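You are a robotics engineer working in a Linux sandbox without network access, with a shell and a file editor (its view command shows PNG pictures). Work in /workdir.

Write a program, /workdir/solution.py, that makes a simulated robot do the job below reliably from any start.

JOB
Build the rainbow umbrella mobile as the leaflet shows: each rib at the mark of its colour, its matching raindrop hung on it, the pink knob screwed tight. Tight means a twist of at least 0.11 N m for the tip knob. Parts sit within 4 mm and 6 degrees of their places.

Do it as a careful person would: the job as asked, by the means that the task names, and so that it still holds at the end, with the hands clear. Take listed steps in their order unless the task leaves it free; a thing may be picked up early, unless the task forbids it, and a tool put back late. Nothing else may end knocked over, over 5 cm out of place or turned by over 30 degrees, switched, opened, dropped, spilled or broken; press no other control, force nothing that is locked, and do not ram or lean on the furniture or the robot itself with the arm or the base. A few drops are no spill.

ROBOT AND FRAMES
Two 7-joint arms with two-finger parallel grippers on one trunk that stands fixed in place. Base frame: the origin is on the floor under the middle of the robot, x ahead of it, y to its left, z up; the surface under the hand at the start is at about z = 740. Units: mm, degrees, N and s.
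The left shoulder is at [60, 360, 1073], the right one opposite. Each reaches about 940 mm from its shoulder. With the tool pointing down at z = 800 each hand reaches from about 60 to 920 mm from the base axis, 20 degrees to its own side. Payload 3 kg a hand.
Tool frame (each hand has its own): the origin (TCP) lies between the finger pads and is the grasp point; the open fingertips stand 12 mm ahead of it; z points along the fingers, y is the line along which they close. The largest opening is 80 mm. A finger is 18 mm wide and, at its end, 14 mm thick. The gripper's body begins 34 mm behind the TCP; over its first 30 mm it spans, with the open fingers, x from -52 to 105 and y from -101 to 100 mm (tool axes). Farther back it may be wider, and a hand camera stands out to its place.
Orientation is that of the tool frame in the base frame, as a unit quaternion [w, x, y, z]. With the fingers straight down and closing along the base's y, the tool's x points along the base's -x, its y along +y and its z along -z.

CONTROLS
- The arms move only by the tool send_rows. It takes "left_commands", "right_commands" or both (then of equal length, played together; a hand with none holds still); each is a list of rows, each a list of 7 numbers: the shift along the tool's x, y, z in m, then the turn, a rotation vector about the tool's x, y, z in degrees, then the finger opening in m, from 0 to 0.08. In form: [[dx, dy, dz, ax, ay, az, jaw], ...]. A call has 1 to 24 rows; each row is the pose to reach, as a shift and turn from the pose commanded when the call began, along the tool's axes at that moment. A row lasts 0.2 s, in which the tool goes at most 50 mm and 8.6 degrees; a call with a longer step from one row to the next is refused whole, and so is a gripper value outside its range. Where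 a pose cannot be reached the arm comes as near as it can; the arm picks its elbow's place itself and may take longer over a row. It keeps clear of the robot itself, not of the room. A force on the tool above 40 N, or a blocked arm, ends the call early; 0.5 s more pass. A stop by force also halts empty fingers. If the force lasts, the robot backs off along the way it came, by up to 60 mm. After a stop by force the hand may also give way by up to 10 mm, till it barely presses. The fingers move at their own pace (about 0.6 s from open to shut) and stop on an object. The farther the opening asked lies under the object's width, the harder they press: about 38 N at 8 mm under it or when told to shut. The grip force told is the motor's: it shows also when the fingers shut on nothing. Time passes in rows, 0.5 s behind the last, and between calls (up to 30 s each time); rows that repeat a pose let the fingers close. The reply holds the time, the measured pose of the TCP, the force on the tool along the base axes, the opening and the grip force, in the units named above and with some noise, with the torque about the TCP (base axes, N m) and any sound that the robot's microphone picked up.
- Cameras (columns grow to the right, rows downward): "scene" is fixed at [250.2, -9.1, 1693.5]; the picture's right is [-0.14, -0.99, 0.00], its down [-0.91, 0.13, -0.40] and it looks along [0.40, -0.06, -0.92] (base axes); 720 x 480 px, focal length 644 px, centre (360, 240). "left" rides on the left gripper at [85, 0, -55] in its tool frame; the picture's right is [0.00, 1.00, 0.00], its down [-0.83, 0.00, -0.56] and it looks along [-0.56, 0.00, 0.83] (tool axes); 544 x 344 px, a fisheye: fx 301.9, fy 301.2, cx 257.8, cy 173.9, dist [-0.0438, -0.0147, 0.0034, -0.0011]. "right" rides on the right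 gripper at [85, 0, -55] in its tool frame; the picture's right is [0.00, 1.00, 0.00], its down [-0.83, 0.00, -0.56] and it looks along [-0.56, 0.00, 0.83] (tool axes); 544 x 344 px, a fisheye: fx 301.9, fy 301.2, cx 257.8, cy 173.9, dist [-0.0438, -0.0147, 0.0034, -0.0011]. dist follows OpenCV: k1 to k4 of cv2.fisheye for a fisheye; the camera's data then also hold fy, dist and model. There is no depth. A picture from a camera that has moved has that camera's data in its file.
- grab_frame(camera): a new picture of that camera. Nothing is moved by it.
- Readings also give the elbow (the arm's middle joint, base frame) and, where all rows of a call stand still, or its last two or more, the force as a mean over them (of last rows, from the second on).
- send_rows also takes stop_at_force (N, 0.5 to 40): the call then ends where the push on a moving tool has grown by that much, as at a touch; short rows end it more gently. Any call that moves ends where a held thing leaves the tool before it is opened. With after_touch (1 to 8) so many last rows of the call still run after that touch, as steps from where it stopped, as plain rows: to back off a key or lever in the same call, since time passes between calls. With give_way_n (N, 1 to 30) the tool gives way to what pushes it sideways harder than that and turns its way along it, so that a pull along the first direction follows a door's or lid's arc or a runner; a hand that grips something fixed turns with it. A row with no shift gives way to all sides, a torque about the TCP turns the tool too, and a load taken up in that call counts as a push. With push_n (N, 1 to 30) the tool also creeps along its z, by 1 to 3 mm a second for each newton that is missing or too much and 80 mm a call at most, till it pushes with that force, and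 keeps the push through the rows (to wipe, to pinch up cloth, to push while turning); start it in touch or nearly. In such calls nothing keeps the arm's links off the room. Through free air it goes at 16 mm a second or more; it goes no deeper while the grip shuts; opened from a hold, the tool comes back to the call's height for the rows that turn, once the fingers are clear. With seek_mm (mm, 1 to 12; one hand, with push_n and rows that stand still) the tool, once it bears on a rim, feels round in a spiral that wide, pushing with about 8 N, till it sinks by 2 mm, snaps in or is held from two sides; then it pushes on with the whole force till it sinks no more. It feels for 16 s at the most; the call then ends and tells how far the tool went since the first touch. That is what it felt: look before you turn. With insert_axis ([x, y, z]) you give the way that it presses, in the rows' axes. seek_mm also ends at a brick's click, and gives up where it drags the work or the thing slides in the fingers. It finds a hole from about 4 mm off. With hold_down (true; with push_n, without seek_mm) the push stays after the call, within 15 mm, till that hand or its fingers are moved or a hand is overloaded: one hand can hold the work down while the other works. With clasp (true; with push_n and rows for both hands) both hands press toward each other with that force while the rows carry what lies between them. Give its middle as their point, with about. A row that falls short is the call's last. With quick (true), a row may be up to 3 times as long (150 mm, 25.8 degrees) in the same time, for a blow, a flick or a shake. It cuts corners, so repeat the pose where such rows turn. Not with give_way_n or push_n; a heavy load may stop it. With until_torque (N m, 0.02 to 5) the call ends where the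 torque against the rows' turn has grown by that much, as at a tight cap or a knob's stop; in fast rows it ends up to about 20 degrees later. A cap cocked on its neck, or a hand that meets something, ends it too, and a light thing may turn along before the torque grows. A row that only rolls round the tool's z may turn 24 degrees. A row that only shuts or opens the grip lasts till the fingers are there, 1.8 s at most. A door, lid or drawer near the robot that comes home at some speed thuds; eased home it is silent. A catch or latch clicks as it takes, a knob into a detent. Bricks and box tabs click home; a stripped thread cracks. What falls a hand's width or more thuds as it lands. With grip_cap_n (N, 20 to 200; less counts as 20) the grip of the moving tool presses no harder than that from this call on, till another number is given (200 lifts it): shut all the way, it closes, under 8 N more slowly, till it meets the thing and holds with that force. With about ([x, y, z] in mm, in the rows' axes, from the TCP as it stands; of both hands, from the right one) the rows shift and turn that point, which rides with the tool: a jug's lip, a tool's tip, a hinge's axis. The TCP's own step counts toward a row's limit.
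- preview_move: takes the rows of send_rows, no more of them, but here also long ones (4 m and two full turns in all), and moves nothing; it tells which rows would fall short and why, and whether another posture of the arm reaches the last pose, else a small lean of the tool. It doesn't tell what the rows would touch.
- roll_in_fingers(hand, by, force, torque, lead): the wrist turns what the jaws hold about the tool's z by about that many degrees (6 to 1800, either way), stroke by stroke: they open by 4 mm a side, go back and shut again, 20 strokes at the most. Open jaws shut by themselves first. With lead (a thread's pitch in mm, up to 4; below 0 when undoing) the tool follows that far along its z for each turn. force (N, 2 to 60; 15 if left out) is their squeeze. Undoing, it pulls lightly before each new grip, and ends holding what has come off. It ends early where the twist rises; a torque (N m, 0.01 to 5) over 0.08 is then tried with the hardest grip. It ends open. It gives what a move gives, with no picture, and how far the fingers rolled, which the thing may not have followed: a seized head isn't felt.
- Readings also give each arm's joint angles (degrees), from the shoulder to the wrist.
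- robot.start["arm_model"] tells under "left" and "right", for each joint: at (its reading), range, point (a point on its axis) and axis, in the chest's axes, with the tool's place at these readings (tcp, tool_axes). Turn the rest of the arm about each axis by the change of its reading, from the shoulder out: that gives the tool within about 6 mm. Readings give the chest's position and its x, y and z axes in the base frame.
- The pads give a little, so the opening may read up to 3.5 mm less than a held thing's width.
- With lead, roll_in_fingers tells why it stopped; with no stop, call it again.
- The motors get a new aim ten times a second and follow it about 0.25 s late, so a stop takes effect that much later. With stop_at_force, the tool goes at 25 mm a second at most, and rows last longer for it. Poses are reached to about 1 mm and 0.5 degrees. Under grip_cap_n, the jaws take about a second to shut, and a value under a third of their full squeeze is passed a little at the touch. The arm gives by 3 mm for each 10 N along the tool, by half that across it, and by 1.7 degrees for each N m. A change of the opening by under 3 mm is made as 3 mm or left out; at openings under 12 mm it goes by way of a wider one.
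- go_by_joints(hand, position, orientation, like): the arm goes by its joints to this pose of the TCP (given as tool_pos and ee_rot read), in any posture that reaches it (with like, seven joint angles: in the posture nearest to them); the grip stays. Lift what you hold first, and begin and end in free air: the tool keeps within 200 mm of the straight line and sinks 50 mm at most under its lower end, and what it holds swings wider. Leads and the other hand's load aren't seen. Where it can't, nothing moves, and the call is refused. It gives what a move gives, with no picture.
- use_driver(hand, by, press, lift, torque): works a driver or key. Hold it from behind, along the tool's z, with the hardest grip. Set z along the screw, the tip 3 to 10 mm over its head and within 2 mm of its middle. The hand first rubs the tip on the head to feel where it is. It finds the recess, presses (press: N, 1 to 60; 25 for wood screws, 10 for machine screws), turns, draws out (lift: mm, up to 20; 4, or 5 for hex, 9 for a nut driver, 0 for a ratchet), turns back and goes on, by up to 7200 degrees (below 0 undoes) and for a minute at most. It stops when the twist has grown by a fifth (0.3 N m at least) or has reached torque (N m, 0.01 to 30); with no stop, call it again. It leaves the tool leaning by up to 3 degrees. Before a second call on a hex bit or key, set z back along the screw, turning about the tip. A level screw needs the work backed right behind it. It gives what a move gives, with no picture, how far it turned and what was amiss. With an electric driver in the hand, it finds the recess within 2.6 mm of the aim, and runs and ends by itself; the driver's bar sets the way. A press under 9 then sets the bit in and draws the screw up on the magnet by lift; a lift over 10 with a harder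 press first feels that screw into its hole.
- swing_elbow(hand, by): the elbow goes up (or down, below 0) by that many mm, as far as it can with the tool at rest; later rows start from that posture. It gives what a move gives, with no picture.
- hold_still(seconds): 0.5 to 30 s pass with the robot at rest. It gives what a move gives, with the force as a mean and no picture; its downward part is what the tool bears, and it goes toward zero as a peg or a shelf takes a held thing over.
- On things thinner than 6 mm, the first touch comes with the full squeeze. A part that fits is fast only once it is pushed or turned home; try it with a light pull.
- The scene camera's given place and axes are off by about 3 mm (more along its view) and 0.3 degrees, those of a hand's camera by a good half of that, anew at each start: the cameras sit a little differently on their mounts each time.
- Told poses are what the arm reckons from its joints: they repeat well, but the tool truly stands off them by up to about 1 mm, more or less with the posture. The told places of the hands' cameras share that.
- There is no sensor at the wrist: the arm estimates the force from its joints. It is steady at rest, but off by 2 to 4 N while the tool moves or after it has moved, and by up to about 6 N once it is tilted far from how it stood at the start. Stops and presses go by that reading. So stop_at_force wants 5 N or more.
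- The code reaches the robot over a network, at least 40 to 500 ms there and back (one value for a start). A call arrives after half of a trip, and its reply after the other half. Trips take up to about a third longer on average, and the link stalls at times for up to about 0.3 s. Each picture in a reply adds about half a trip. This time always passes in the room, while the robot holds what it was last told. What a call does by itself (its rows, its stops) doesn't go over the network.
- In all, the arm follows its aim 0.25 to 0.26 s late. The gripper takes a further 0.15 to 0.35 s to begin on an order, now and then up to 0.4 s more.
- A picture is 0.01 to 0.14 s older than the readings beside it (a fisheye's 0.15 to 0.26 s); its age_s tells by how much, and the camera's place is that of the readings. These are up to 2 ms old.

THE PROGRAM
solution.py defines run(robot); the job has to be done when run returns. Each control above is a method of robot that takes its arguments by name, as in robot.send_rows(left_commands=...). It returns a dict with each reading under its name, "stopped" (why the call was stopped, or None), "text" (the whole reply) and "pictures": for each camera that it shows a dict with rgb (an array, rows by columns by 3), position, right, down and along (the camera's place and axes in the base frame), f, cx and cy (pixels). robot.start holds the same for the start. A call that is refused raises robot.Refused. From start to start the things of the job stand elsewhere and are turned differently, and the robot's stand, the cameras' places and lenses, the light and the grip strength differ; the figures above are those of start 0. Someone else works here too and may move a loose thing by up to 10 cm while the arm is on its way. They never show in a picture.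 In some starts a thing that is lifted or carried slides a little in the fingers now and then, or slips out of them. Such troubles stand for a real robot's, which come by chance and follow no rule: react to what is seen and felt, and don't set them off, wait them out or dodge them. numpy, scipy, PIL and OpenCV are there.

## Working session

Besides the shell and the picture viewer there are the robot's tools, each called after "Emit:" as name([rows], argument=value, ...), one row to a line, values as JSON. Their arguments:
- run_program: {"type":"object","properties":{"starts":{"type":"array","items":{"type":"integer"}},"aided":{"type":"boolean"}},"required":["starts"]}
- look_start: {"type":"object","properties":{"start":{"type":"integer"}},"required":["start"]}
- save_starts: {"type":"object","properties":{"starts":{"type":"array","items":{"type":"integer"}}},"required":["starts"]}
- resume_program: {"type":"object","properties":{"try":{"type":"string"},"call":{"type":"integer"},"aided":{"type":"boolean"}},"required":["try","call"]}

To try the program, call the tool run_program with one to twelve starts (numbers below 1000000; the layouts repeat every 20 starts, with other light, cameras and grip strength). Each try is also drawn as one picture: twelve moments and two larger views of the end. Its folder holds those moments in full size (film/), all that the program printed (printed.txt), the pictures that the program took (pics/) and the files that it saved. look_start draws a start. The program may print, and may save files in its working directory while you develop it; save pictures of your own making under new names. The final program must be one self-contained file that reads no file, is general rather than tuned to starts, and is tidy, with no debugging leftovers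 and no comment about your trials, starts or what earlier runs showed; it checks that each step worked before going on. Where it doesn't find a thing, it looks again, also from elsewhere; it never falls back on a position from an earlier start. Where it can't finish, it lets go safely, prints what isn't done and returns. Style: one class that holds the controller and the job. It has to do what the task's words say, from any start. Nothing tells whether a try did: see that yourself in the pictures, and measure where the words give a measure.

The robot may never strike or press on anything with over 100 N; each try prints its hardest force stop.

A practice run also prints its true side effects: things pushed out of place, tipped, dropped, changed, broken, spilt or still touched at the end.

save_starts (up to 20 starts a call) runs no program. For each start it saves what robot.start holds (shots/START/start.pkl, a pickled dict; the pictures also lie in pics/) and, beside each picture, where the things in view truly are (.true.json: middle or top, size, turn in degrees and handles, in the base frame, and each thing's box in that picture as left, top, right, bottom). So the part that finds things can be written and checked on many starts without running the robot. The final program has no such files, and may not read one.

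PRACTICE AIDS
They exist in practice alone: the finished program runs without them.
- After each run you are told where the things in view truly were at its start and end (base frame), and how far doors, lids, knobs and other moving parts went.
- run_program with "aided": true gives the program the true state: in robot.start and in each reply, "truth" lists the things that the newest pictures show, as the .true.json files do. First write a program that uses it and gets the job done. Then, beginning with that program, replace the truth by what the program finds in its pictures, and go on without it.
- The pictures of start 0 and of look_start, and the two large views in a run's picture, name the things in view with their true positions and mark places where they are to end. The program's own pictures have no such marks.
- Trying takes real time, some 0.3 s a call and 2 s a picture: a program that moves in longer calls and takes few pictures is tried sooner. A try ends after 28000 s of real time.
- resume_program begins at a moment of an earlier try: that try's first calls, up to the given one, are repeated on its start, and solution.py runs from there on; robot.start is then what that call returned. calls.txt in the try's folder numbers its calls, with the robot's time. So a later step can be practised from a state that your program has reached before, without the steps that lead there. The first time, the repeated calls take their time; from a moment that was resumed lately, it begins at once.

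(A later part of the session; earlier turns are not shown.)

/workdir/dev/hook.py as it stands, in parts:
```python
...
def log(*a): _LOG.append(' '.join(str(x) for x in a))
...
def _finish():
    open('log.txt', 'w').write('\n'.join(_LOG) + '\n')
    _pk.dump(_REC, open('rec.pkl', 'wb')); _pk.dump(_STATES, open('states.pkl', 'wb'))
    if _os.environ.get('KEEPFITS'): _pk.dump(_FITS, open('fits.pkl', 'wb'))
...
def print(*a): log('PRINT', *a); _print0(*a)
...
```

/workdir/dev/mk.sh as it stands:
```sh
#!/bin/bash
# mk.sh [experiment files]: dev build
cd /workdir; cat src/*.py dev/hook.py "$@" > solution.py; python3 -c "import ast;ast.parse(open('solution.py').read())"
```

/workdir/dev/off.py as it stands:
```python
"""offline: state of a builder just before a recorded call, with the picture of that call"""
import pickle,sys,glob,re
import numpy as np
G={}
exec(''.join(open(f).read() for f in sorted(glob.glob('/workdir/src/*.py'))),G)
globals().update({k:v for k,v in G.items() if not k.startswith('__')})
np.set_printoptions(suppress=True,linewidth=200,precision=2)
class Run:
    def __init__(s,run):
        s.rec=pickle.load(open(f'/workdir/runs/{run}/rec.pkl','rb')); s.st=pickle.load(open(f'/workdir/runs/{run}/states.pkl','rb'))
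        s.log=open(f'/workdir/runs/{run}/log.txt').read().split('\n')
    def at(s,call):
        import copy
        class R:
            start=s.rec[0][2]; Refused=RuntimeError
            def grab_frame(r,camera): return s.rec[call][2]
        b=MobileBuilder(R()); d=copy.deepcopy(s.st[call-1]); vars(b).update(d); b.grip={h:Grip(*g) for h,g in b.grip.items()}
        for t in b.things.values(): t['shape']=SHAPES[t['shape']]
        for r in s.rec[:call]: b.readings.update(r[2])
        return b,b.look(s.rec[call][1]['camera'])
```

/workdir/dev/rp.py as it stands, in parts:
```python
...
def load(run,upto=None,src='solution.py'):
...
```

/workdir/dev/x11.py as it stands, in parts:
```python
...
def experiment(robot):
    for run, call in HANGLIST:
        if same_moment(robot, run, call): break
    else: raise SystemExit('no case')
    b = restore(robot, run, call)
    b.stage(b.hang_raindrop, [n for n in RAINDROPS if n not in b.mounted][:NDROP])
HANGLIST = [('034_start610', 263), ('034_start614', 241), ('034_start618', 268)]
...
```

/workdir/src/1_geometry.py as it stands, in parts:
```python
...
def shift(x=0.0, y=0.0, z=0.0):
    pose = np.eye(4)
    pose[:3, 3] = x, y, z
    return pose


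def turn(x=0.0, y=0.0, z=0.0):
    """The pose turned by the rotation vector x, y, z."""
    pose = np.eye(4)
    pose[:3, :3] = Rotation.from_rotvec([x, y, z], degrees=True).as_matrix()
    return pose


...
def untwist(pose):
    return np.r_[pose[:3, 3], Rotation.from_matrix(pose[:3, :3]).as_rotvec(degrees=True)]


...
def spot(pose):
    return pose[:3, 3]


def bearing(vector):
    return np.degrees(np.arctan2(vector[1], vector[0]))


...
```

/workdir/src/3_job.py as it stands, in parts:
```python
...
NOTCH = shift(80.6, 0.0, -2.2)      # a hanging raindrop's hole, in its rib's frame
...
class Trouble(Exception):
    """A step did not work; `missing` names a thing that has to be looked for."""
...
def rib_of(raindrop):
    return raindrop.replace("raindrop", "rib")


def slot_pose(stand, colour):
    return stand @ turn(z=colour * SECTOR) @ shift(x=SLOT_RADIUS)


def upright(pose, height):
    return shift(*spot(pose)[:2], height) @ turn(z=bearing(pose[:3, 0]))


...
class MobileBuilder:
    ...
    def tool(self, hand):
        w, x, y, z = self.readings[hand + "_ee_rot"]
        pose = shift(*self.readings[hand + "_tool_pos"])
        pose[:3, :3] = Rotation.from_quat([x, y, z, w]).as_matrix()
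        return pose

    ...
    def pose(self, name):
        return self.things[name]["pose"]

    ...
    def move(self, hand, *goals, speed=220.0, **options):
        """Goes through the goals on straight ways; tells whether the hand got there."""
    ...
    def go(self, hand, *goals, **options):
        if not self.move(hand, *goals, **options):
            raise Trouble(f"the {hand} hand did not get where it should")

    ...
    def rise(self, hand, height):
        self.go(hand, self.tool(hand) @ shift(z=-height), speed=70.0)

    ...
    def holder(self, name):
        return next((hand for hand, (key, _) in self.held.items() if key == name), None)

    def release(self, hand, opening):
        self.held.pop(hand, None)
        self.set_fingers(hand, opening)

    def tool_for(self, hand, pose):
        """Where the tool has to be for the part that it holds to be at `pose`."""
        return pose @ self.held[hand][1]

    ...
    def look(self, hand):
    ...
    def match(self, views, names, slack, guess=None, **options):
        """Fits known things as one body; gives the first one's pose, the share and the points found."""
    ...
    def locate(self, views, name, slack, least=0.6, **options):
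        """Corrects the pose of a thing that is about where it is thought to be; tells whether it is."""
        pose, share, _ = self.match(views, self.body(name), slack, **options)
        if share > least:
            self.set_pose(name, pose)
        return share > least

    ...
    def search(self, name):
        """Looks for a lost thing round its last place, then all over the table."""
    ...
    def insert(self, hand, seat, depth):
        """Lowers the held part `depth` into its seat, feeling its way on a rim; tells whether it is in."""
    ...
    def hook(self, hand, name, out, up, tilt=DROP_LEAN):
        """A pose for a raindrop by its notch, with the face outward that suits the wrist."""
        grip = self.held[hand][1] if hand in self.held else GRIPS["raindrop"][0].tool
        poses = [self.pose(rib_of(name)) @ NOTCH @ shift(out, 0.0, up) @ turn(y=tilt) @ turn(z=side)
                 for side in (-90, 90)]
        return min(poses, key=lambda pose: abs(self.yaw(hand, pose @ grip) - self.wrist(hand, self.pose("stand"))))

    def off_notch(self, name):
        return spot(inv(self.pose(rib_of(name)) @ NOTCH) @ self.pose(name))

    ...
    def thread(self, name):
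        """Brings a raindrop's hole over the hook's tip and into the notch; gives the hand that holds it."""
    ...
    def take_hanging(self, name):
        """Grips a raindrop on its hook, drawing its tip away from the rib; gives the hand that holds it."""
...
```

```bash
cd /workdir; cat > dev/ask.py <<'E'
"""components of the askew angle after each release: tilt out (about the drop's x), swing (about y), yaw; rib's yaw and roll in its slot"""
import sys,glob; sys.path.insert(0,'dev')
from off import *
import pickle
for run in sorted(glob.glob('runs/'+sys.argv[1]+'*')):
    try: st=pickle.load(open(run+'/states.pkl','rb'))
    except Exception: continue
    L=open(run+'/log.txt').read().split('\n'); last=0; out=[]
    for l in L:
        if l.startswith('===== inspect'): break
        if l.startswith('#'): last=int(l.split()[0][1:])
        if l.startswith('ASKEW'):
            nm=' '.join(l.split()[1:3]); T=st[last]['things']
            slot=slot_pose(T['stand']['pose'],T[nm]['tone']); p=inv(slot)@T[nm]['pose']
            r=min((untwist(p@turn(z=s))[3:] for s in (-90,90)),key=norm)
            rb=untwist(inv(slot)@T[rib_of(nm)]['pose'])
            print(run[-3:],nm[:3],'dir %4.0f'%bearing(slot[:3,0]),'rot',r,'rib',rb[3:],'off',spot(inv(T[rib_of(nm)]['pose']@NOTCH)@T[nm]['pose']))
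E
python3 dev/ask.py 042
```

```text
600 red dir  150 rot [3.73 0.82 4.49] rib [-0.58  1.49  0.26] off [ 0.13 -0.06 -0.01]
600 red dir  151 rot [1.5  2.57 2.68] rib [-0.79  1.49  0.  ] off [-0.64 -0.62 -0.03]
600 ora dir -158 rot [ 1.77  1.1  -1.16] rib [-1.07  1.52  0.06] off [ 0.54 -0.01 -0.41]
600 yel dir -106 rot [ 1.06  1.29 -1.88] rib [-1.17  1.48 -0.4 ] off [ 0.09 -0.09 -0.19]
600 gre dir  -55 rot [-0.56  0.73 -0.42] rib [-0.23  1.51 -0.78] off [ 0.87  0.16 -0.58]
600 tea dir   -3 rot [0.43 1.05 2.35] rib [2.08 1.48 0.12] off [ 0.08 -0.41 -0.89]
600 blu dir   48 rot [0.24 0.86 1.17] rib [ 1.1   1.52 -0.87] off [ 1.43  0.31 -0.57]
600 pur dir   99 rot [-4.86  1.31 -7.77] rib [-1.09  1.51  0.41] off [ 0.36 -0.07 -1.11]
600 pur dir   99 rot [-4.52  1.15 -5.55] rib [-0.91  1.49  0.7 ] off [ 0.86 -0.39 -0.93]
600 pur dir   99 rot [1.58 1.16 0.58] rib [-0.8   1.49  0.58] off [ 2.12 -0.26 -0.84]
601 red dir   44 rot [-2.16  1.41 -1.02] rib [0.29 1.47 0.54] off [-0.15 -0.43  0.01]
601 ora dir   96 rot [-0.19  1.09 -1.31] rib [-0.53  1.48 -0.34] off [ 1.5   0.75 -0.41]
601 yel dir  148 rot [2.73 1.01 2.17] rib [-0.38  1.49 -0.21] off [1.54 0.53 0.07]
601 gre dir -161 rot [ 1.79  1.05 -2.16] rib [-0.86  1.46 -1.96] off [ 1.53  0.57 -0.05]
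601 tea dir -110 rot [3.75 0.31 0.86] rib [-0.26  1.47 -0.95] off [1.   0.51 0.01]
601 blu dir  -58 rot [-0.3   0.92  1.01] rib [ 1.19  1.48 -0.69] off [ 0.53 -0.04 -0.28]
601 pur dir   -7 rot [-3.08  1.7  -5.23] rib [-0.17  1.46 -0.18] off [-0.41 -0.58  0.26]
601 pur dir   -7 rot [-2.28  1.73 -3.34] rib [-0.38  1.48 -0.4 ] off [-0.15  0.61  0.5 ]
602 red dir -154 rot [ 1.69  1.09 -0.07] rib [-0.21  1.48 -0.26] off [-0.06 -0.28 -0.06]
602 ora dir -102 rot [-1.22  1.41 -1.85] rib [ 1.86  1.44 -0.3 ] off [ 0.13 -0.11 -0.3 ]
602 yel dir  -51 rot [-3.2   0.1  -1.97] rib [-0.14  1.51 -0.13] off [ 1.13 -0.84 -0.33]
602 gre dir    0 rot [-1.26  0.76  1.19] rib [0.45 1.51 0.59] off [ 0.74 -0.12 -0.21]
602 tea dir   52 rot [0.22 0.77 1.87] rib [0.92 1.48 0.1 ] off [ 0.3  -0.72 -0.84]
602 blu dir  103 rot [2.95 1.28 4.96] rib [-0.59  1.46  0.24] off [ 0.07  0.4  -0.24]
602 blu dir  103 rot [2.43 2.38 4.48] rib [-0.55  1.49  0.18] off [-0.17  0.09 -0.06]
602 blu dir  104 rot [2.65 1.14 3.63] rib [-0.79  1.49 -0.03] off [ 0.53 -0.64 -0.03]
602 pur dir  155 rot [-1.05  1.07 -2.36] rib [-0.98  1.51 -0.38] off [-0.33 -0.41 -0.38]
603 red dir -179 rot [1.54 1.03 1.27] rib [-1.3   1.46  0.24] off [ 0.68 -0.12 -0.27]
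603 ora dir -127 rot [-5.78  1.59 -9.91] rib [-6.1   1.52  0.68] off [ 0.4   0.01 -0.41]
603 ora dir -127 rot [-2.13  2.22 -4.04] rib [-1.38  1.48 -0.6 ] off [ 0.72  1.25 -0.93]
603 ora dir -127 rot [-1.99  1.26 -1.82] rib [-0.99  1.48  0.48] off [ 2.24 -0.19 -0.19]
603 yel dir  -76 rot [-2.2   0.53 -1.83] rib [ 0.23  1.52 -0.74] off [ 0.88  0.47 -0.28]
603 gre dir  -24 rot [-0.96  1.23 -0.44] rib [ 0.8   1.57 -0.78] off [ 0.42  0.02 -0.37]
603 tea dir   27 rot [0.17 1.15 2.21] rib [0.73 1.48 0.14] off [-0.91 -0.09 -0.26]
603 blu dir   78 rot [-2.41  0.84 -0.48] rib [ 1.02  1.52 -0.06] off [ 0.64  0.34 -0.19]
603 pur dir  130 rot [1.54 0.72 0.58] rib [-0.67  1.48 -0.01] off [ 0.8   0.04 -0.07]
604 red dir -167 rot [ 3.16 -0.37  2.63] rib [-1.02  1.48 -0.3 ] off [ 0.31 -0.13  0.2 ]
604 ora dir -115 rot [-0.18  1.09 -0.73] rib [-0.66  1.47 -0.06] off [ 0.24  0.28 -0.42]
604 yel dir  -64 rot [-2.65  1.5  -3.9 ] rib [ 0.43  1.5  -0.42] off [ 0.62  0.06 -0.52]
604 yel dir  -64 rot [-2.23  1.38 -3.73] rib [ 0.51  1.49 -0.53] off [0.48 0.31 0.15]
604 gre dir  -12 rot [-3.68  0.93 -5.26] rib [ 0.1   1.51 -0.8 ] off [ 0.93 -0.2  -0.28]
604 gre dir  -13 rot [-0.1   0.97 -0.14] rib [-0.08  1.49 -0.75] off [ 1.51  0.39 -0.57]
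604 tea dir   39 rot [-1.9   1.42 -3.81] rib [ 0.91  1.51 -0.47] off [ 0.61 -0.26 -0.14]
604 blu dir   90 rot [2.58 1.04 3.68] rib [-0.63  1.51  0.6 ] off [ 0.7   0.47 -0.32]
604 pur dir  142 rot [3.44 0.1  2.38] rib [-0.78  1.51 -0.09] off [ 0.67  0.39 -0.31]
605 red dir   71 rot [3.69 0.72 8.36] rib [5.67 1.48 0.96] off [ 1.12 -0.18 -0.76]
605 red dir   71 rot [0.18 1.06 4.77] rib [5.3  1.48 1.6 ] off [ 2.14 -0.85 -1.03]
605 red dir   71 rot [-2.5   0.47  0.66] rib [5.14 1.48 1.86] off [ 1.23 -0.56 -0.5 ]
605 ora dir  123 rot [2.81 1.89 4.73] rib [-0.88  1.49  0.05] off [-0.09 -0.11  0.27]
605 ora dir  123 rot [ 1.81  1.   -0.24] rib [-0.7   1.48 -0.65] off [ 1.22 -0.19 -0.48]
605 yel dir  174 rot [2.78 0.34 1.83] rib [-1.06  1.48  0.48] off [ 0.71 -0.16  0.1 ]
605 gre dir -134 rot [3.13 0.84 3.08] rib [-1.15  1.52  0.3 ] off [-0.03  0.08 -0.13]
605 tea dir  -83 rot [5.04 1.17 5.75] rib [ 1.44  1.51 -0.51] off [-0.01  0.32 -0.83]
605 tea dir  -83 rot [1.03 1.16 1.19] rib [ 1.04  1.49 -0.83] off [ 0.49  0.32 -0.76]
605 blu dir  -31 rot [3.61 0.52 5.09] rib [ 1.07  1.49 -1.05] off [-0.05  0.2  -0.67]
605 blu dir  -32 rot [-1.43  1.16 -1.12] rib [ 1.23  1.48 -1.17] off [ 0.89  0.48 -0.47]
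605 pur dir   20 rot [-0.52  1.01  0.95] rib [0.8  1.55 0.04] off [ 1.07  0.18 -0.4 ]
606 red dir  -69 rot [-0.91  1.09  0.64] rib [ 1.09  1.51 -0.31] off [ 0.39  0.08 -0.34]
606 ora dir  -17 rot [-1.57  1.37 -3.34] rib [ 0.34  1.51 -0.22] off [0.11 0.45 0.25]
606 yel dir   34 rot [-0.44  1.24  0.65] rib [ 1.04  1.51 -0.71] off [ 0.57 -0.24 -0.52]
606 gre dir   86 rot [2.09 0.88 2.04] rib [-1.25  1.54  1.02] off [ 2.45  0.36 -0.58]
606 tea dir  137 rot [-5.58  1.71 -8.01] rib [-1.57  1.54  0.65] off [ 0.56 -0.6  -0.51]
606 tea dir  137 rot [ -5.79   2.29 -11.14] rib [-1.14  1.47  0.7 ] off [ 0.25 -0.39 -0.58]
606 tea dir  137 rot [-6.    1.76 -6.22] rib [-0.95  1.48  0.59] off [ 0.9  -0.1  -0.77]
606 tea dir  137 rot [-2.71  2.03 -4.03] rib [-1.05  1.48  0.77] off [ 0.34 -0.4  -0.29]
606 tea dir  137 rot [2.13 0.43 2.34] rib [-1.07  1.48  0.89] off [ 1.39 -0.7   0.13]
606 blu dir -171 rot [ 0.11  1.59 -2.23] rib [-1.6   1.48  0.04] off [ 0.9   0.24 -0.87]
606 pur dir -120 rot [ -5.4    2.16 -11.95] rib [-1.26  1.5  -0.93] off [-1.34 -0.58 -0.42]
606 pur dir -120 rot [-3.07  1.12 -6.81] rib [-0.7   1.48 -1.2 ] off [-0.88  0.31 -1.28]
606 pur dir -120 rot [2.59 0.97 2.71] rib [-0.4   1.49 -0.46] off [-0.4   0.4  -0.13]
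608 red dir -101 rot [1.43 2.05 0.09] rib [-0.86  1.47 -1.57] off [-0.03 -0.18  0.32]
608 ora dir  -49 rot [2.8  0.76 3.25] rib [ 0.85  1.5  -0.37] off [ 0.96  0.21 -0.59]
608 yel dir    2 rot [-2.67  0.57 -2.65] rib [ 1.02  1.51 -0.19] off [ 0.1  -0.39  0.19]
608 gre dir   54 rot [-3.43  1.98 -6.63] rib [-0.11  1.48 -0.67] off [-0.5   0.09  0.01]
608 gre dir   53 rot [-2.85  1.03 -4.43] rib [-0.28  1.49  0.18] off [ 0.47 -0.27 -0.17]
608 gre dir   53 rot [-2.8   0.65 -3.9 ] rib [-0.34  1.48  0.38] off [-0.04 -0.21  0.28]
608 gre dir   53 rot [-2.27  0.46 -0.96] rib [0.36 1.48 0.63] off [-2.76 -0.39  0.68]
608 tea dir  105 rot [1.71 2.16 2.92] rib [-1.    1.45  0.05] off [-0.04  0.65 -0.05]
608 blu dir  156 rot [1.07 0.84 1.15] rib [-1.05  1.5   0.86] off [ 0.64  0.54 -0.05]
608 pur dir -152 rot [1.78 0.71 1.35] rib [-1.07  1.52 -0.72] off [ 1.87  0.31 -0.59]
609 red dir  169 rot [ 1.1   0.92 -1.63] rib [-1.03  1.49 -0.27] off [ 2.1  -0.35 -0.57]
609 ora dir -139 rot [-0.7   1.42 -3.77] rib [-1.09  1.48 -0.58] off [-0.31 -0.19  0.14]
609 yel dir  -88 rot [-1.26  1.06  0.33] rib [ 0.88  1.57 -0.37] off [ 0.26 -0.04 -0.48]
609 gre dir  -37 rot [4.94 1.42 2.2 ] rib [ 0.68  1.49 -0.26] off [ 0.75  0.23 -0.92]
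609 gre dir  -38 rot [5.47 2.03 5.96] rib [0.65 1.48 0.57] off [-0.27  0.17 -1.11]
609 gre dir  -38 rot [4.75 1.01 6.18] rib [0.42 1.48 0.7 ] off [ 0.64  0.57 -0.56]
609 gre dir  -38 rot [-0.01  1.1   2.24] rib [0.27 1.48 1.05] off [ 0.17  0.16 -0.76]
609 tea dir   15 rot [-2.27  1.54 -4.35] rib [-0.05  1.52 -1.34] off [-0.25  0.07 -0.35]
609 tea dir   15 rot [0.89 1.25 0.78] rib [-0.02  1.49 -0.94] off [-0.51 -0.17 -0.89]
609 blu dir   66 rot [-2.21  0.77 -1.84] rib [ 0.22  1.55 -0.35] off [ 1.04  0.23 -0.37]
609 pur dir  117 rot [2.26 1.84 4.69] rib [-0.96  1.47  1.32] off [ 0.79 -0.03 -0.52]
609 pur dir  117 rot [0.84 1.   1.68] rib [-0.67  1.49  1.8 ] off [ 1.04 -0.53 -0.47]
```

```bash
cd /workdir; python3 dev/ask.py 034 | cut -c1-110; python3 dev/ask.py 033 | awk '{print}' > /tmp/a33.txt; python3 - <<'E'
import re,numpy as np
A=np.array([[float(x) for x in re.findall(r'-?\d+\.?\d*',l[11:])] for l in open('/tmp/a33.txt')])
np.set_printoptions(suppress=True,precision=2,linewidth=200)
print(len(A),A.mean(0),A.std(0),abs(A).max(0),sep='\n')
E
```

```text
610 red dir  -19 rot [-2.25  1.15  0.9 ] rib [-0.1   1.5  -0.01] off [-1.24 -0.25 -0.18]
610 ora dir   32 rot [-2.14  1.13  0.36] rib [-1.23  1.49  0.21] off [ 0.53  0.07 -0.03]
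610 yel dir   84 rot [ 1.24  1.17 -0.62] rib [-0.3   1.49 -0.27] off [ 1.34  0.15 -0.33]
610 gre dir  135 rot [ 1.52  1.04 -0.19] rib [-0.68  1.44  0.09] off [ 2.34  0.16 -0.77]
610 tea dir -173 rot [-0.07  1.09 -2.49] rib [-1.08  1.5  -0.23] off [ 2.68 -0.48 -0.66]
610 blu dir -122 rot [-1.13  1.15 -1.28] rib [-1.1   1.52  0.57] off [ 1.24  0.37 -1.02]
610 pur dir  -70 rot [-2.06  1.2   0.95] rib [ 0.86  1.43 -0.45] off [ 2.85 -0.64 -1.16]
611 red dir -156 rot [ 0.65  1.05 -0.4 ] rib [-0.96  1.48 -0.84] off [ 1.74 -0.24 -0.62]
611 ora dir -105 rot [-2.41  0.9  -3.99] rib [-5.56  1.48  0.37] off [ 2.31  0.23 -0.8 ]
611 yel dir  -53 rot [-0.1   1.37  0.66] rib [ 1.    1.56 -0.53] off [ 1.94  0.25 -0.68]
611 gre dir   -2 rot [-0.45  1.16  0.02] rib [-0.1   1.55 -0.47] off [ 0.32 -0.03 -0.57]
611 tea dir   49 rot [0.58 1.22 2.59] rib [0.93 1.51 0.04] off [ 1.43 -0.21 -0.82]
611 blu dir  101 rot [ 1.99  1.06 -0.43] rib [-1.35  1.56  0.91] off [-0.82  0.12 -0.31]
611 pur dir  153 rot [-0.5   0.72 -1.94] rib [-2.46  1.6   0.87] off [ 2.22 -0.08 -0.64]
612 red dir  151 rot [ 2.03  0.94 -0.49] rib [-1.71  1.48 -0.4 ] off [ 1.98  0.34 -0.35]
612 ora dir -157 rot [ 0.9   1.11 -1.95] rib [-0.76  1.48  0.23] off [ 0.8   0.17 -0.33]
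612 yel dir -106 rot [2.   1.02 0.24] rib [-0.28  1.48  0.08] off [ 2.25  0.03 -0.37]
612 gre dir  -55 rot [-0.77  1.03  1.78] rib [ 0.89  1.49 -0.06] off [ 2.25  0.01 -0.85]
612 tea dir   -3 rot [-0.53  0.92  1.99] rib [ 0.84  1.49 -0.02] off [ 1.31 -0.52 -0.68]
612 blu dir   48 rot [-1.82  0.71 -1.21] rib [ 2.08  1.6  -0.71] off [ 0.68 -0.18 -0.43]
612 pur dir  100 rot [-0.19  1.32 -1.78] rib [-0.22  1.47 -0.37] off [ 1.02  0.25 -0.41]
614 red dir  -55 rot [-2.47  1.16  1.37] rib [ 0.63  1.5  -0.03] off [ 0.98  0.06 -0.72]
614 ora dir   -3 rot [-1.59  0.88  1.28] rib [ 0.72  1.5  -0.2 ] off [ 2.15 -0.03 -0.49]
614 yel dir   48 rot [-1.88  1.16 -0.45] rib [ 0.3   1.52 -0.16] off [ 0.27 -0.21 -0.51]
614 gre dir   99 rot [ 1.62  0.92 -0.56] rib [-0.89  1.48  0.12] off [-0.32 -0.13  0.12]
614 tea dir  151 rot [ 1.14  1.16 -1.06] rib [-1.23  1.47  0.04] off [ 0.13  0.05 -0.21]
614 blu dir -158 rot [-0.15  0.98 -0.4 ] rib [-1.26  1.49  0.4 ] off [ 1.62  0.07 -0.65]
614 pur dir -106 rot [1.29 0.95 0.33] rib [ 1.17  1.51 -0.33] off [ 2.45  0.64 -0.74]
615 red dir   85 rot [-1.67  0.85 -2.63] rib [-0.76  1.49  0.  ] off [ 2.16 -0.5  -1.09]
615 ora dir  136 rot [ 0.72  0.72 -0.03] rib [-0.88  1.52 -0.25] off [ 2.32 -0.23 -0.9 ]
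615 yel dir -172 rot [ 1.9   1.1  -0.46] rib [-1.2   1.49  0.06] off [-0.3   0.51 -0.26]
615 gre dir -120 rot [1.34 0.54 3.4 ] rib [-0.14  1.42 -1.04] off [-0.1   0.08 -0.61]
615 tea dir  -69 rot [-1.56  0.82 -1.38] rib [ 0.44  1.51 -1.07] off [ 0.93  0.39 -0.75]
615 blu dir  -18 rot [-0.79  1.04 -0.01] rib [ 0.6  1.5 -0. ] off [ 0.18 -0.26 -0.58]
615 pur dir   34 rot [-1.89  1.02  0.37] rib [ 0.61  1.54 -0.3 ] off [ 2.33  0.23 -0.63]
616 red dir   10 rot [1.59 0.49 1.88] rib [ 0.38  1.56 -0.08] off [ 1.72  0.66 -0.63]
616 ora dir   61 rot [2.3  0.74 5.59] rib [5.35 1.49 0.22] off [ 1.5  -0.23 -0.58]
616 ora dir   61 rot [2.08 0.81 4.32] rib [0.31 1.49 0.02] off [ 0.57  0.25 -0.63]
616 ora dir   60 rot [-1.41  1.2   1.64] rib [0.28 1.48 0.37] off [-0.17  0.45 -0.23]
616 yel dir  112 rot [1.56 1.09 0.92] rib [-0.5   1.46 -0.06] off [ 0.82 -0.71 -0.16]
616 gre dir  164 rot [ 1.26  1.09 -0.71] rib [-1.04  1.5  -0.12] off [ 2.56  0.49 -0.94]
616 tea dir -145 rot [-0.09  1.12 -0.84] rib [-0.6   1.47  0.68] off [ 1.23 -0.4  -0.75]
616 blu dir  -94 rot [-0.46  1.11  1.63] rib [0.94 1.51 0.19] off [ 1.4  -0.4  -1.16]
616 pur dir  -42 rot [-2.24  1.17  1.75] rib [0.74 1.51 0.53] off [ 0.5  -0.14 -0.49]
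617 red dir -168 rot [ 2.01  1.1  -0.83] rib [-0.81  1.49 -0.02] off [ 1.62 -0.28 -0.75]
617 ora dir -116 rot [1.78 1.14 0.16] rib [-0.88  1.51  0.03] off [ 1.75 -0.45 -0.73]
617 yel dir  -65 rot [1.17 0.87 1.55] rib [ 0.58  1.52 -0.47] off [ 1.26  0.11 -0.81]
617 gre dir  -14 rot [-1.32  1.2  -1.21] rib [ 0.92  1.54 -0.46] off [ 2.38  0.81 -0.61]
617 tea dir   38 rot [-0.52  1.01  0.54] rib [ 0.97  1.49 -0.41] off [ 2.13 -0.12 -0.87]
617 blu dir   89 rot [-1.2   1.17 -1.21] rib [-0.72  1.5   0.54] off [ 0.82 -0.53 -0.74]
617 pur dir  141 rot [ 2.07  1.05 -1.21] rib [-0.56  1.53  0.11] off [ 2.39 -0.19 -0.73]
618 red dir  163 rot [ 1.55  0.94 -0.71] rib [-0.99  1.47  0.02] off [ 2.39 -0.45 -0.43]
618 ora dir -145 rot [ 2.05  1.15 -1.62] rib [-1.16  1.45 -0.81] off [ 2.62 -0.42 -0.64]
618 yel dir  -94 rot [-2.28  1.07 -0.84] rib [ 1.25  1.5  -0.83] off [ 3.26 -0.33 -1.34]
618 gre dir  -42 rot [-1.05  1.03  1.68] rib [ 1.19  1.49 -0.64] off [-0.25 -0.45 -0.62]
618 tea dir    9 rot [-1.86  0.79 -3.63] rib [ 1.15  1.51 -0.66] off [ 2.22  0.22 -0.35]
618 blu dir   60 rot [-0.01  0.76  2.71] rib [1.05 1.52 0.2 ] off [ 1.55 -0.1  -0.51]
618 pur dir  112 rot [ 0.2   0.81 -0.1 ] rib [-0.91  1.5  -0.49] off [ 2.38  0.19 -0.87]
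619 red dir  131 rot [1.98 0.6  0.08] rib [-1.01  1.48 -0.26] off [ 1.97  0.08 -0.35]
619 ora dir -177 rot [ 1.04  0.83 -0.36] rib [-1.05  1.44  0.06] off [ 2.32 -0.84  0.04]
619 yel dir -126 rot [1.03 1.01 0.03] rib [-0.91  1.46  0.27] off [ 2.1  -0.21 -0.54]
619 tea dir  -23 rot [2.05 1.55 1.26] rib [ 1.21  1.52 -1.26] off [ 0.73  0.12 -0.6 ]
619 blu dir   29 rot [1.07 0.94 1.18] rib [ 1.39  1.53 -0.77] off [ 0.74  0.21 -0.34]
619 pur dir   80 rot [-0.5   1.15  1.43] rib [ 1.48  1.59 -1.28] off [ 2.02  0.05 -0.65]
75
[ 0.59 -0.05  1.01 -0.08  0.02  1.13  0.01  0.56 -0.01 -0.42]
[103.34   1.8    0.34   1.99   0.5    0.39   0.7    1.4    0.4    0.48]
[179.     4.04   2.29   6.66   1.66   1.98   1.77   2.79   1.1    1.44]
```

```bash
cd /workdir; for r in 035_start610 037_start610 038_start610 039_start610; do echo $r; grep "^VARIANTS" runs/$r/solution.py; grep PROBE runs/$r/log.txt | sed 's/  */ /g; s/PROBE //; s/ raindrop//' | cut -c1-130; done; cat dev/x11.py
```

```text
035_start610
037_start610
038_start610
039_start610
VARIANTS = [(-1.8, -0.4, 15, 7.5, (-5.5, 0, 17)), (-3.5, 0.3, 21, 7.5, (-9, 0, 18)), (-3.5, 0.3, 21, 12, (-9, 0, 18)), (-3.5, 1.6, 21, 7.5, (-9, 0, 18))]
red threaded rib [-0.08 0.11 0.02] 0.89 pivot [ 1.76 -0.24 14.44] tilt 14.9 0.95 w 3.8
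red lowered rib [ 0.21 -0.07 -0.03] 0.86 pivot [-1.05 0.43 7.48] tilt 14.9 0.98 w 3.8
red opened rib [-2.62 0.13 -0.16] 0.93 pivot [ 0.41 -0.69 8.23] tilt 15.0 0.83 w 7.7
red left rib [-2.71 0.15 -0.01] 0.93 pivot [ 2.07 -0.19 7.52] tilt -0.1 0.97 w 7.7
red risen rib [-2.64 0.03 -0.05] 0.92 pivot [1.96 0.24 7.21] tilt 0.0 0.98 w 21.8
orange threaded rib [0.03 0.07 0.01] 0.74 pivot [ 2.03 -0.27 14.38] tilt 14.7 1.00 w 3.8
orange lowered rib [ 0.18 -0.1 -0.02] 0.70 pivot [-1.13 -0.25 7.32] tilt 20.9 0.88 w 3.8
orange opened rib [ 0.06 -0.05 -0.03] 0.67 pivot [0.24 0.6 7.04] tilt 15.1 0.95 w 7.7
orange left rib [-0.1 -0.04 -0. ] 0.78 pivot [-3.23 1.95 7.92] tilt 0.7 0.14 w 7.7
orange risen rib [-0.5 -0.07 -0.02] 0.76 pivot [0.85 1.08 6.63] tilt -0.3 0.93 w 21.8
yellow threaded rib [0.05 0.01 0.07] 0.96 pivot [ 2.5 -0.63 13.39] tilt 15.7 0.99 w 3.8
yellow lowered rib [-0.04 -0.05 -0.01] 0.92 pivot [-0.73 0.29 7.85] tilt 21.2 1.00 w 3.8
yellow opened rib [-0.06 0.04 -0.03] 0.94 pivot [ 0.18 -0.27 7.48] tilt 11.8 0.97 w 11.8
yellow left rib [-0.14 0.05 0.02] 0.90 pivot [-1.7 0.16 8.19] tilt 1.6 0.86 w 11.8
yellow risen rib [-0.37 0.05 -0.02] 0.93 pivot [ 0.37 -0.59 7.43] tilt -0.3 0.89 w 21.9
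green threaded rib [-0.05 -0.09 -0.06] 0.96 pivot [ 3.07 -0.45 14.53] tilt 15.6 0.82 w 3.8
green lowered rib [0.11 0.1 0.02] 0.96 pivot [-0.1 -0.18 7.81] tilt 21.1 0.86 w 3.8
green opened rib [0.15 0.11 0.03] 0.96 pivot [ 0.25 -0.03 7.79] tilt 16.9 0.79 w 7.7
green left rib [0.02 0.07 0.03] 0.93 pivot [-1.59 0.01 8.31] tilt 16.0 0.08 w 7.7
green risen rib [0.16 0.01 0.12] 0.95 pivot [-1.58 -9.15 7.84] tilt 1.2 0.50 w 21.8

# the hanging stage from a moment of an earlier run
def experiment(robot):
    for run, call in HANGLIST:
        if same_moment(robot, run, call): break
    else: raise SystemExit('no case')
    b = restore(robot, run, call)
    b.stage(b.hang_raindrop, [n for n in RAINDROPS if n not in b.mounted][:NDROP])
HANGLIST = [('034_start610', 263), ('034_start614', 241), ('034_start618', 268)]
NDROP = 5
```

```bash
cd /workdir; cat > dev/x13.py <<'E'

# release variants, several per raindrop
VARIANTS = {'G': ((-3.8, -0.6, 22), (-7.5, 0, 18)), 'B': ((-3.8, 0.0, 22), None), 'C': ((-5.3, -0.6, 22), None),
            'D': ((-3.0, -0.5, 19), None), 'H': ((-3.8, -0.3, 22), (-4.0, 0, 6)), 'O': ((-0.8, -0.7, 15), None)}
def _hang(self, name):
    self.search("stand"); self.search(name)
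    if not hasattr(self, 'todo'): self.todo = {}; self.k = int(abs(self.robot.start['left_tool_pos'][0]))
    keys = list(VARIANTS)
    if name not in self.todo: self.k += 1; self.todo[name] = [keys[(self.k + i) % len(keys)] for i in range(len(keys))]
    while self.todo[name]:
        on_hook = not self.holder(name) and norm(self.off_notch(name)) < 7.0
        hand = self.take_hanging(name) if on_hook else self.thread(name)
        key = self.todo[name].pop(0); let_go, way = VARIANTS[key]; rib = rib_of(name)
        hanging = self.hook(hand, name, 0.0, 0.0)
        self.move(hand, self.tool_for(hand, self.hook(hand, name, *let_go)), speed=8.0, stop_at_force=7.0)
        self.release(hand, 12.0)
        if way: self.go(hand, shift(*self.pose(rib)[:3, :3] @ way) @ self.tool(hand), speed=8.0)
        self.opening[hand] = 22.0
        self.rise(hand, 40.0 - (way[2] * 0.8 if way else 0))
        v = self.look(hand); r0 = self.pose(rib)
        pr, s1, _ = self.match([v], [rib], [2, 0.5, 0.3, 0.2, 0.2, 0.5], reaches=(8, 5, 3, 2))
        if not self.locate([v], name, [2, 2, 2, 5, 5, 5], guess=upright(hanging, hanging[2, 3])):
            raise Trouble(f"the {name} does not hang on its rib", name)
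        slot = slot_pose(self.pose('stand'), self.things[name]['tone'])
        def rot(p): return min((untwist(inv(slot) @ p @ turn(z=s))[3:] for s in (-90, 90)), key=norm)
        p2, s2, _ = self.match([v], [name], [2, 2, 1, 0.3, 2, 5], upright(self.pose(name), hanging[2, 3]))
        log('VAR', key, name.split()[0], int(on_hook), *np.round([*untwist(inv(r0) @ pr)[:2], *rot(self.pose(name)), *spot(inv(pr @ NOTCH) @ self.pose(name)), *rot(p2), *spot(inv(pr @ NOTCH) @ p2), s2], 2))
    self.mounted.append(name)
MobileBuilder.hang_raindrop = _hang
_hang.__name__ = 'hang_raindrop'
MobileBuilder.inspect = lambda self, _: None
E
python3 - <<'E'
s=open('/workdir/dev/hook.py').read()
s=s.replace("""    _pk.dump(_REC, open('rec.pkl', 'wb')); _pk.dump(_STATES, open('states.pkl', 'wb'))""","""    with open('states.pkl', 'wb') as f: _pk.dump(_STATES, f)
    with open('rec.pkl', 'wb') as f: _pk.dump(_REC, f)""")
open('/workdir/dev/hook.py','w').write(s)
E
dev/mk.sh dev/x13.py
```

```text
(no output)
```

Emit:
run_program(starts=[606,605,609,602])

```text
start 606: the program ran to its end; ended at 1552 s after 890 calls; force stops 0; side effects: none; picture: runs/043_start606/film.png
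truly, at the start (base frame, mm): mobile stand middle [696.0, -31.0, 824.0], turned 31.0 degrees; umbrella rib middle [495.0, 183.0, 779.0], turned 90.0 degrees; raindrop pendant middle [600.0, -287.0, 784.0], turned -90.0 degrees; umbrella rib middle [600.0, 183.0, 779.0], turned 90.0 degrees; raindrop pendant middle [664.0, -287.0, 784.0], turned -90.0 degrees; umbrella rib middle [705.0, 183.0, 779.0], turned 90.0 degrees; raindrop pendant middle [504.0, -223.0, 784.0], turned -90.0 degrees; umbrella rib middle [565.0, 183.0, 779.0], turned 90.0 degrees; raindrop pendant middle [568.0, -223.0, 784.0], turned -90.0 degrees; umbrella rib middle [670.0, 183.0, 779.0], turned 90.0 degrees; raindrop pendant middle [632.0, -223.0, 784.0], turned -90.0 degrees; umbrella rib middle [530.0, 183.0, 779.0], turned 90.0 degrees; raindrop pendant middle [696.0, -223.0, 784.0], turned -90.0 degrees; umbrella rib middle [635.0, 183.0, 779.0], turned 90.0 degrees; raindrop pendant middle [536.0, -287.0, 784.0], turned -90.0 degrees; crown ring middle [470.0, -44.0, 746.0], turned 166.0 degrees
truly, at the end (base frame, mm): mobile stand middle [549.0, -30.0, 824.0], turned -59.0 degrees; umbrella rib middle [582.0, 22.0, 850.0], turned 57.0 degrees; raindrop pendant middle [604.0, 56.0, 821.0], turned -33.0 degrees; umbrella rib middle [530.0, 29.0, 850.0], turned 107.0 degrees; raindrop pendant middle [518.0, 69.0, 821.0], turned -163.0 degrees; umbrella rib middle [490.0, -9.0, 850.0], turned 159.0 degrees; raindrop pendant middle [453.0, 5.0, 821.0], turned -109.0 degrees; umbrella rib middle [496.0, -63.0, 850.0], turned -148.0 degrees; raindrop pendant middle [460.0, -85.0, 821.0], turned -54.0 degrees; umbrella rib middle [540.0, -92.0, 850.0], turned -97.0 degrees; raindrop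 pendant middle [535.0, -132.0, 821.0], turned -5.0 degrees; umbrella rib middle [592.0, -75.0, 850.0], turned -45.0 degrees; raindrop pendant middle [621.0, -104.0, 821.0], turned -138.0 degrees; umbrella rib middle [610.0, -24.0, 849.0], turned 6.0 degrees; raindrop pendant middle [652.0, -20.0, 821.0], turned -87.0 degrees; crown ring middle [549.0, -31.0, 892.0], turned -178.0 degrees

start 605: the program ran to its end; ended at 1802 s after 879 calls; force stops 1, the hardest at 40 N; side effects: none; picture: runs/043_start605/film.png
truly, at the start (base frame, mm): mobile stand middle [622.0, -4.0, 824.0], turned -161.0 degrees; umbrella rib middle [495.0, 183.0, 779.0], turned 90.0 degrees; raindrop pendant middle [600.0, -287.0, 784.0], turned -90.0 degrees; umbrella rib middle [600.0, 183.0, 779.0], turned 90.0 degrees; raindrop pendant middle [664.0, -287.0, 784.0], turned -90.0 degrees; umbrella rib middle [705.0, 183.0, 779.0], turned 90.0 degrees; raindrop pendant middle [504.0, -223.0, 784.0], turned -90.0 degrees; umbrella rib middle [565.0, 183.0, 779.0], turned 90.0 degrees; raindrop pendant middle [568.0, -223.0, 784.0], turned -90.0 degrees; umbrella rib middle [670.0, 183.0, 779.0], turned 90.0 degrees; raindrop pendant middle [632.0, -223.0, 784.0], turned -90.0 degrees; umbrella rib middle [530.0, 183.0, 779.0], turned 90.0 degrees; raindrop pendant middle [696.0, -223.0, 784.0], turned -90.0 degrees; umbrella rib middle [635.0, 183.0, 779.0], turned 90.0 degrees; raindrop pendant middle [536.0, -287.0, 784.0], turned -90.0 degrees; crown ring middle [760.0, 34.0, 746.0], turned 20.0 degrees
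truly, at the end (base frame, mm): mobile stand middle [554.0, -22.0, 824.0], turned 118.0 degrees; umbrella rib middle [517.0, -72.0, 850.0], turned -127.0 degrees; raindrop pendant middle [492.0, -105.0, 821.0], turned -37.0 degrees; umbrella rib middle [570.0, -82.0, 850.0], turned -75.0 degrees; raindrop pendant middle [580.0, -121.0, 821.0], turned -165.0 degrees; umbrella rib middle [611.0, -47.0, 850.0], turned -24.0 degrees; raindrop pendant middle [648.0, -63.0, 821.0], turned -114.0 degrees; umbrella rib middle [609.0, 7.0, 850.0], turned 28.0 degrees; raindrop pendant middle [646.0, 26.0, 821.0], turned -62.0 degrees; umbrella rib middle [566.0, 39.0, 850.0], turned 79.0 degrees; raindrop pendant middle [573.0, 78.0, 821.0], turned -11.0 degrees; umbrella rib middle [514.0, 25.0, 850.0], turned 130.0 degrees; raindrop pendant middle [487.0, 57.0, 821.0], turned -140.0 degrees; umbrella rib middle [492.0, -24.0, 849.0], turned -178.0 degrees; raindrop pendant middle [453.0, -25.0, 821.0], turned -88.0 degrees; crown ring middle [553.0, -22.0, 892.0], turned 178.0 degrees
green raindrop: the right hand did not get where it should
green raindrop: the right hand did not get where it should
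green raindrop: the right hand did not get where it should
green raindrop: the right hand did not get where it should

start 609: the program ran to its end; ended at 1914 s after 918 calls; force stops 1, the hardest at 72 N; side effects: none; picture: runs/043_start609/film.png
truly, at the start (base frame, mm): mobile stand middle [647.0, -72.0, 824.0], turned 136.0 degrees; umbrella rib middle [545.0, 183.0, 779.0], turned 90.0 degrees; raindrop pendant middle [650.0, -287.0, 784.0], turned -90.0 degrees; umbrella rib middle [650.0, 183.0, 779.0], turned 90.0 degrees; raindrop pendant middle [714.0, -287.0, 784.0], turned -90.0 degrees; umbrella rib middle [755.0, 183.0, 779.0], turned 90.0 degrees; raindrop pendant middle [554.0, -223.0, 784.0], turned -90.0 degrees; umbrella rib middle [615.0, 183.0, 779.0], turned 90.0 degrees; raindrop pendant middle [618.0, -223.0, 784.0], turned -90.0 degrees; umbrella rib middle [720.0, 183.0, 779.0], turned 90.0 degrees; raindrop pendant middle [682.0, -223.0, 784.0], turned -90.0 degrees; umbrella rib middle [580.0, 183.0, 779.0], turned 90.0 degrees; raindrop pendant middle [746.0, -223.0, 784.0], turned -90.0 degrees; umbrella rib middle [685.0, 183.0, 779.0], turned 90.0 degrees; raindrop pendant middle [586.0, -287.0, 784.0], turned -90.0 degrees; crown ring middle [797.0, 49.0, 746.0], turned -55.0 degrees
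truly, at the end (base frame, mm): mobile stand middle [571.0, -28.0, 824.0], turned -5.0 degrees; umbrella rib middle [549.0, 31.0, 850.0], turned 111.0 degrees; raindrop pendant middle [534.0, 70.0, 821.0], turned -159.0 degrees; umbrella rib middle [512.0, -8.0, 850.0], turned 162.0 degrees; raindrop pendant middle [472.0, 4.0, 821.0], turned -108.0 degrees; umbrella rib middle [518.0, -61.0, 850.0], turned -147.0 degrees; raindrop pendant middle [484.0, -83.0, 821.0], turned -58.0 degrees; umbrella rib middle [565.0, -89.0, 850.0], turned -95.0 degrees; raindrop pendant middle [561.0, -129.0, 821.0], turned 166.0 degrees; umbrella rib middle [616.0, -69.0, 850.0], turned -42.0 degrees; raindrop pendant middle [648.0, -97.0, 821.0], turned -132.0 degrees; umbrella rib middle [632.0, -19.0, 850.0], turned 8.0 degrees; raindrop pendant middle [670.0, -14.0, 821.0], turned -85.0 degrees; umbrella rib middle [603.0, 26.0, 849.0], turned 59.0 degrees; raindrop pendant middle [624.0, 61.0, 821.0], turned -32.0 degrees; crown ring middle [571.0, -28.0, 892.0], turned 38.0 degrees
blue raindrop: the right hand did not get where it should
blue raindrop: the right hand did not get where it should
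blue raindrop: the blue raindrop does not hang on its rib
blue raindrop: the right hand did not get where it should
blue raindrop: the right hand did not get where it should
purple raindrop: the right hand did not get where it should
purple raindrop: the right hand did not get where it should
hands: the right hand did not get where it should
hands: the right hand did not get where it should

start 602: the program ran to its end; ended at 1586 s after 895 calls; force stops 0; side effects: none; picture: runs/043_start602/film.png
truly, at the start (base frame, mm): mobile stand middle [694.0, -203.0, 824.0], turned -7.0 degrees; umbrella rib middle [545.0, 83.0, 779.0], turned 90.0 degrees; raindrop pendant middle [650.0, -387.0, 784.0], turned -90.0 degrees; umbrella rib middle [650.0, 83.0, 779.0], turned 90.0 degrees; raindrop pendant middle [714.0, -387.0, 784.0], turned -90.0 degrees; umbrella rib middle [755.0, 83.0, 779.0], turned 90.0 degrees; raindrop pendant middle [554.0, -323.0, 784.0], turned -90.0 degrees; umbrella rib middle [615.0, 83.0, 779.0], turned 90.0 degrees; raindrop pendant middle [618.0, -323.0, 784.0], turned -90.0 degrees; umbrella rib middle [720.0, 83.0, 779.0], turned 90.0 degrees; raindrop pendant middle [682.0, -323.0, 784.0], turned -90.0 degrees; umbrella rib middle [580.0, 83.0, 779.0], turned 90.0 degrees; raindrop pendant middle [746.0, -323.0, 784.0], turned -90.0 degrees; umbrella rib middle [685.0, 83.0, 779.0], turned 90.0 degrees; raindrop pendant middle [586.0, -387.0, 784.0], turned -90.0 degrees; crown ring middle [623.0, -31.0, 746.0], turned -62.0 degrees
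truly, at the end (base frame, mm): mobile stand middle [602.0, -140.0, 824.0], turned -113.0 degrees; umbrella rib middle [664.0, -137.0, 850.0], turned 3.0 degrees; raindrop pendant middle [706.0, -135.0, 821.0], turned -87.0 degrees; umbrella rib middle [639.0, -90.0, 850.0], turned 54.0 degrees; raindrop pendant middle [661.0, -59.0, 821.0], turned -36.0 degrees; umbrella rib middle [586.0, -80.0, 850.0], turned 105.0 degrees; raindrop pendant middle [575.0, -40.0, 821.0], turned -165.0 degrees; umbrella rib middle [545.0, -115.0, 850.0], turned 156.0 degrees; raindrop pendant middle [509.0, -98.0, 821.0], turned -111.0 degrees; umbrella rib middle [546.0, -168.0, 850.0], turned -154.0 degrees; raindrop pendant middle [509.0, -186.0, 821.0], turned -64.0 degrees; umbrella rib middle [592.0, -201.0, 850.0], turned -99.0 degrees; raindrop pendant middle [585.0, -243.0, 821.0], turned 169.0 degrees; umbrella rib middle [642.0, -187.0, 849.0], turned -49.0 degrees; raindrop pendant middle [669.0, -218.0, 821.0], turned -140.0 degrees; crown ring middle [602.0, -141.0, 892.0], turned -123.0 degrees
table: the ring was not found
```

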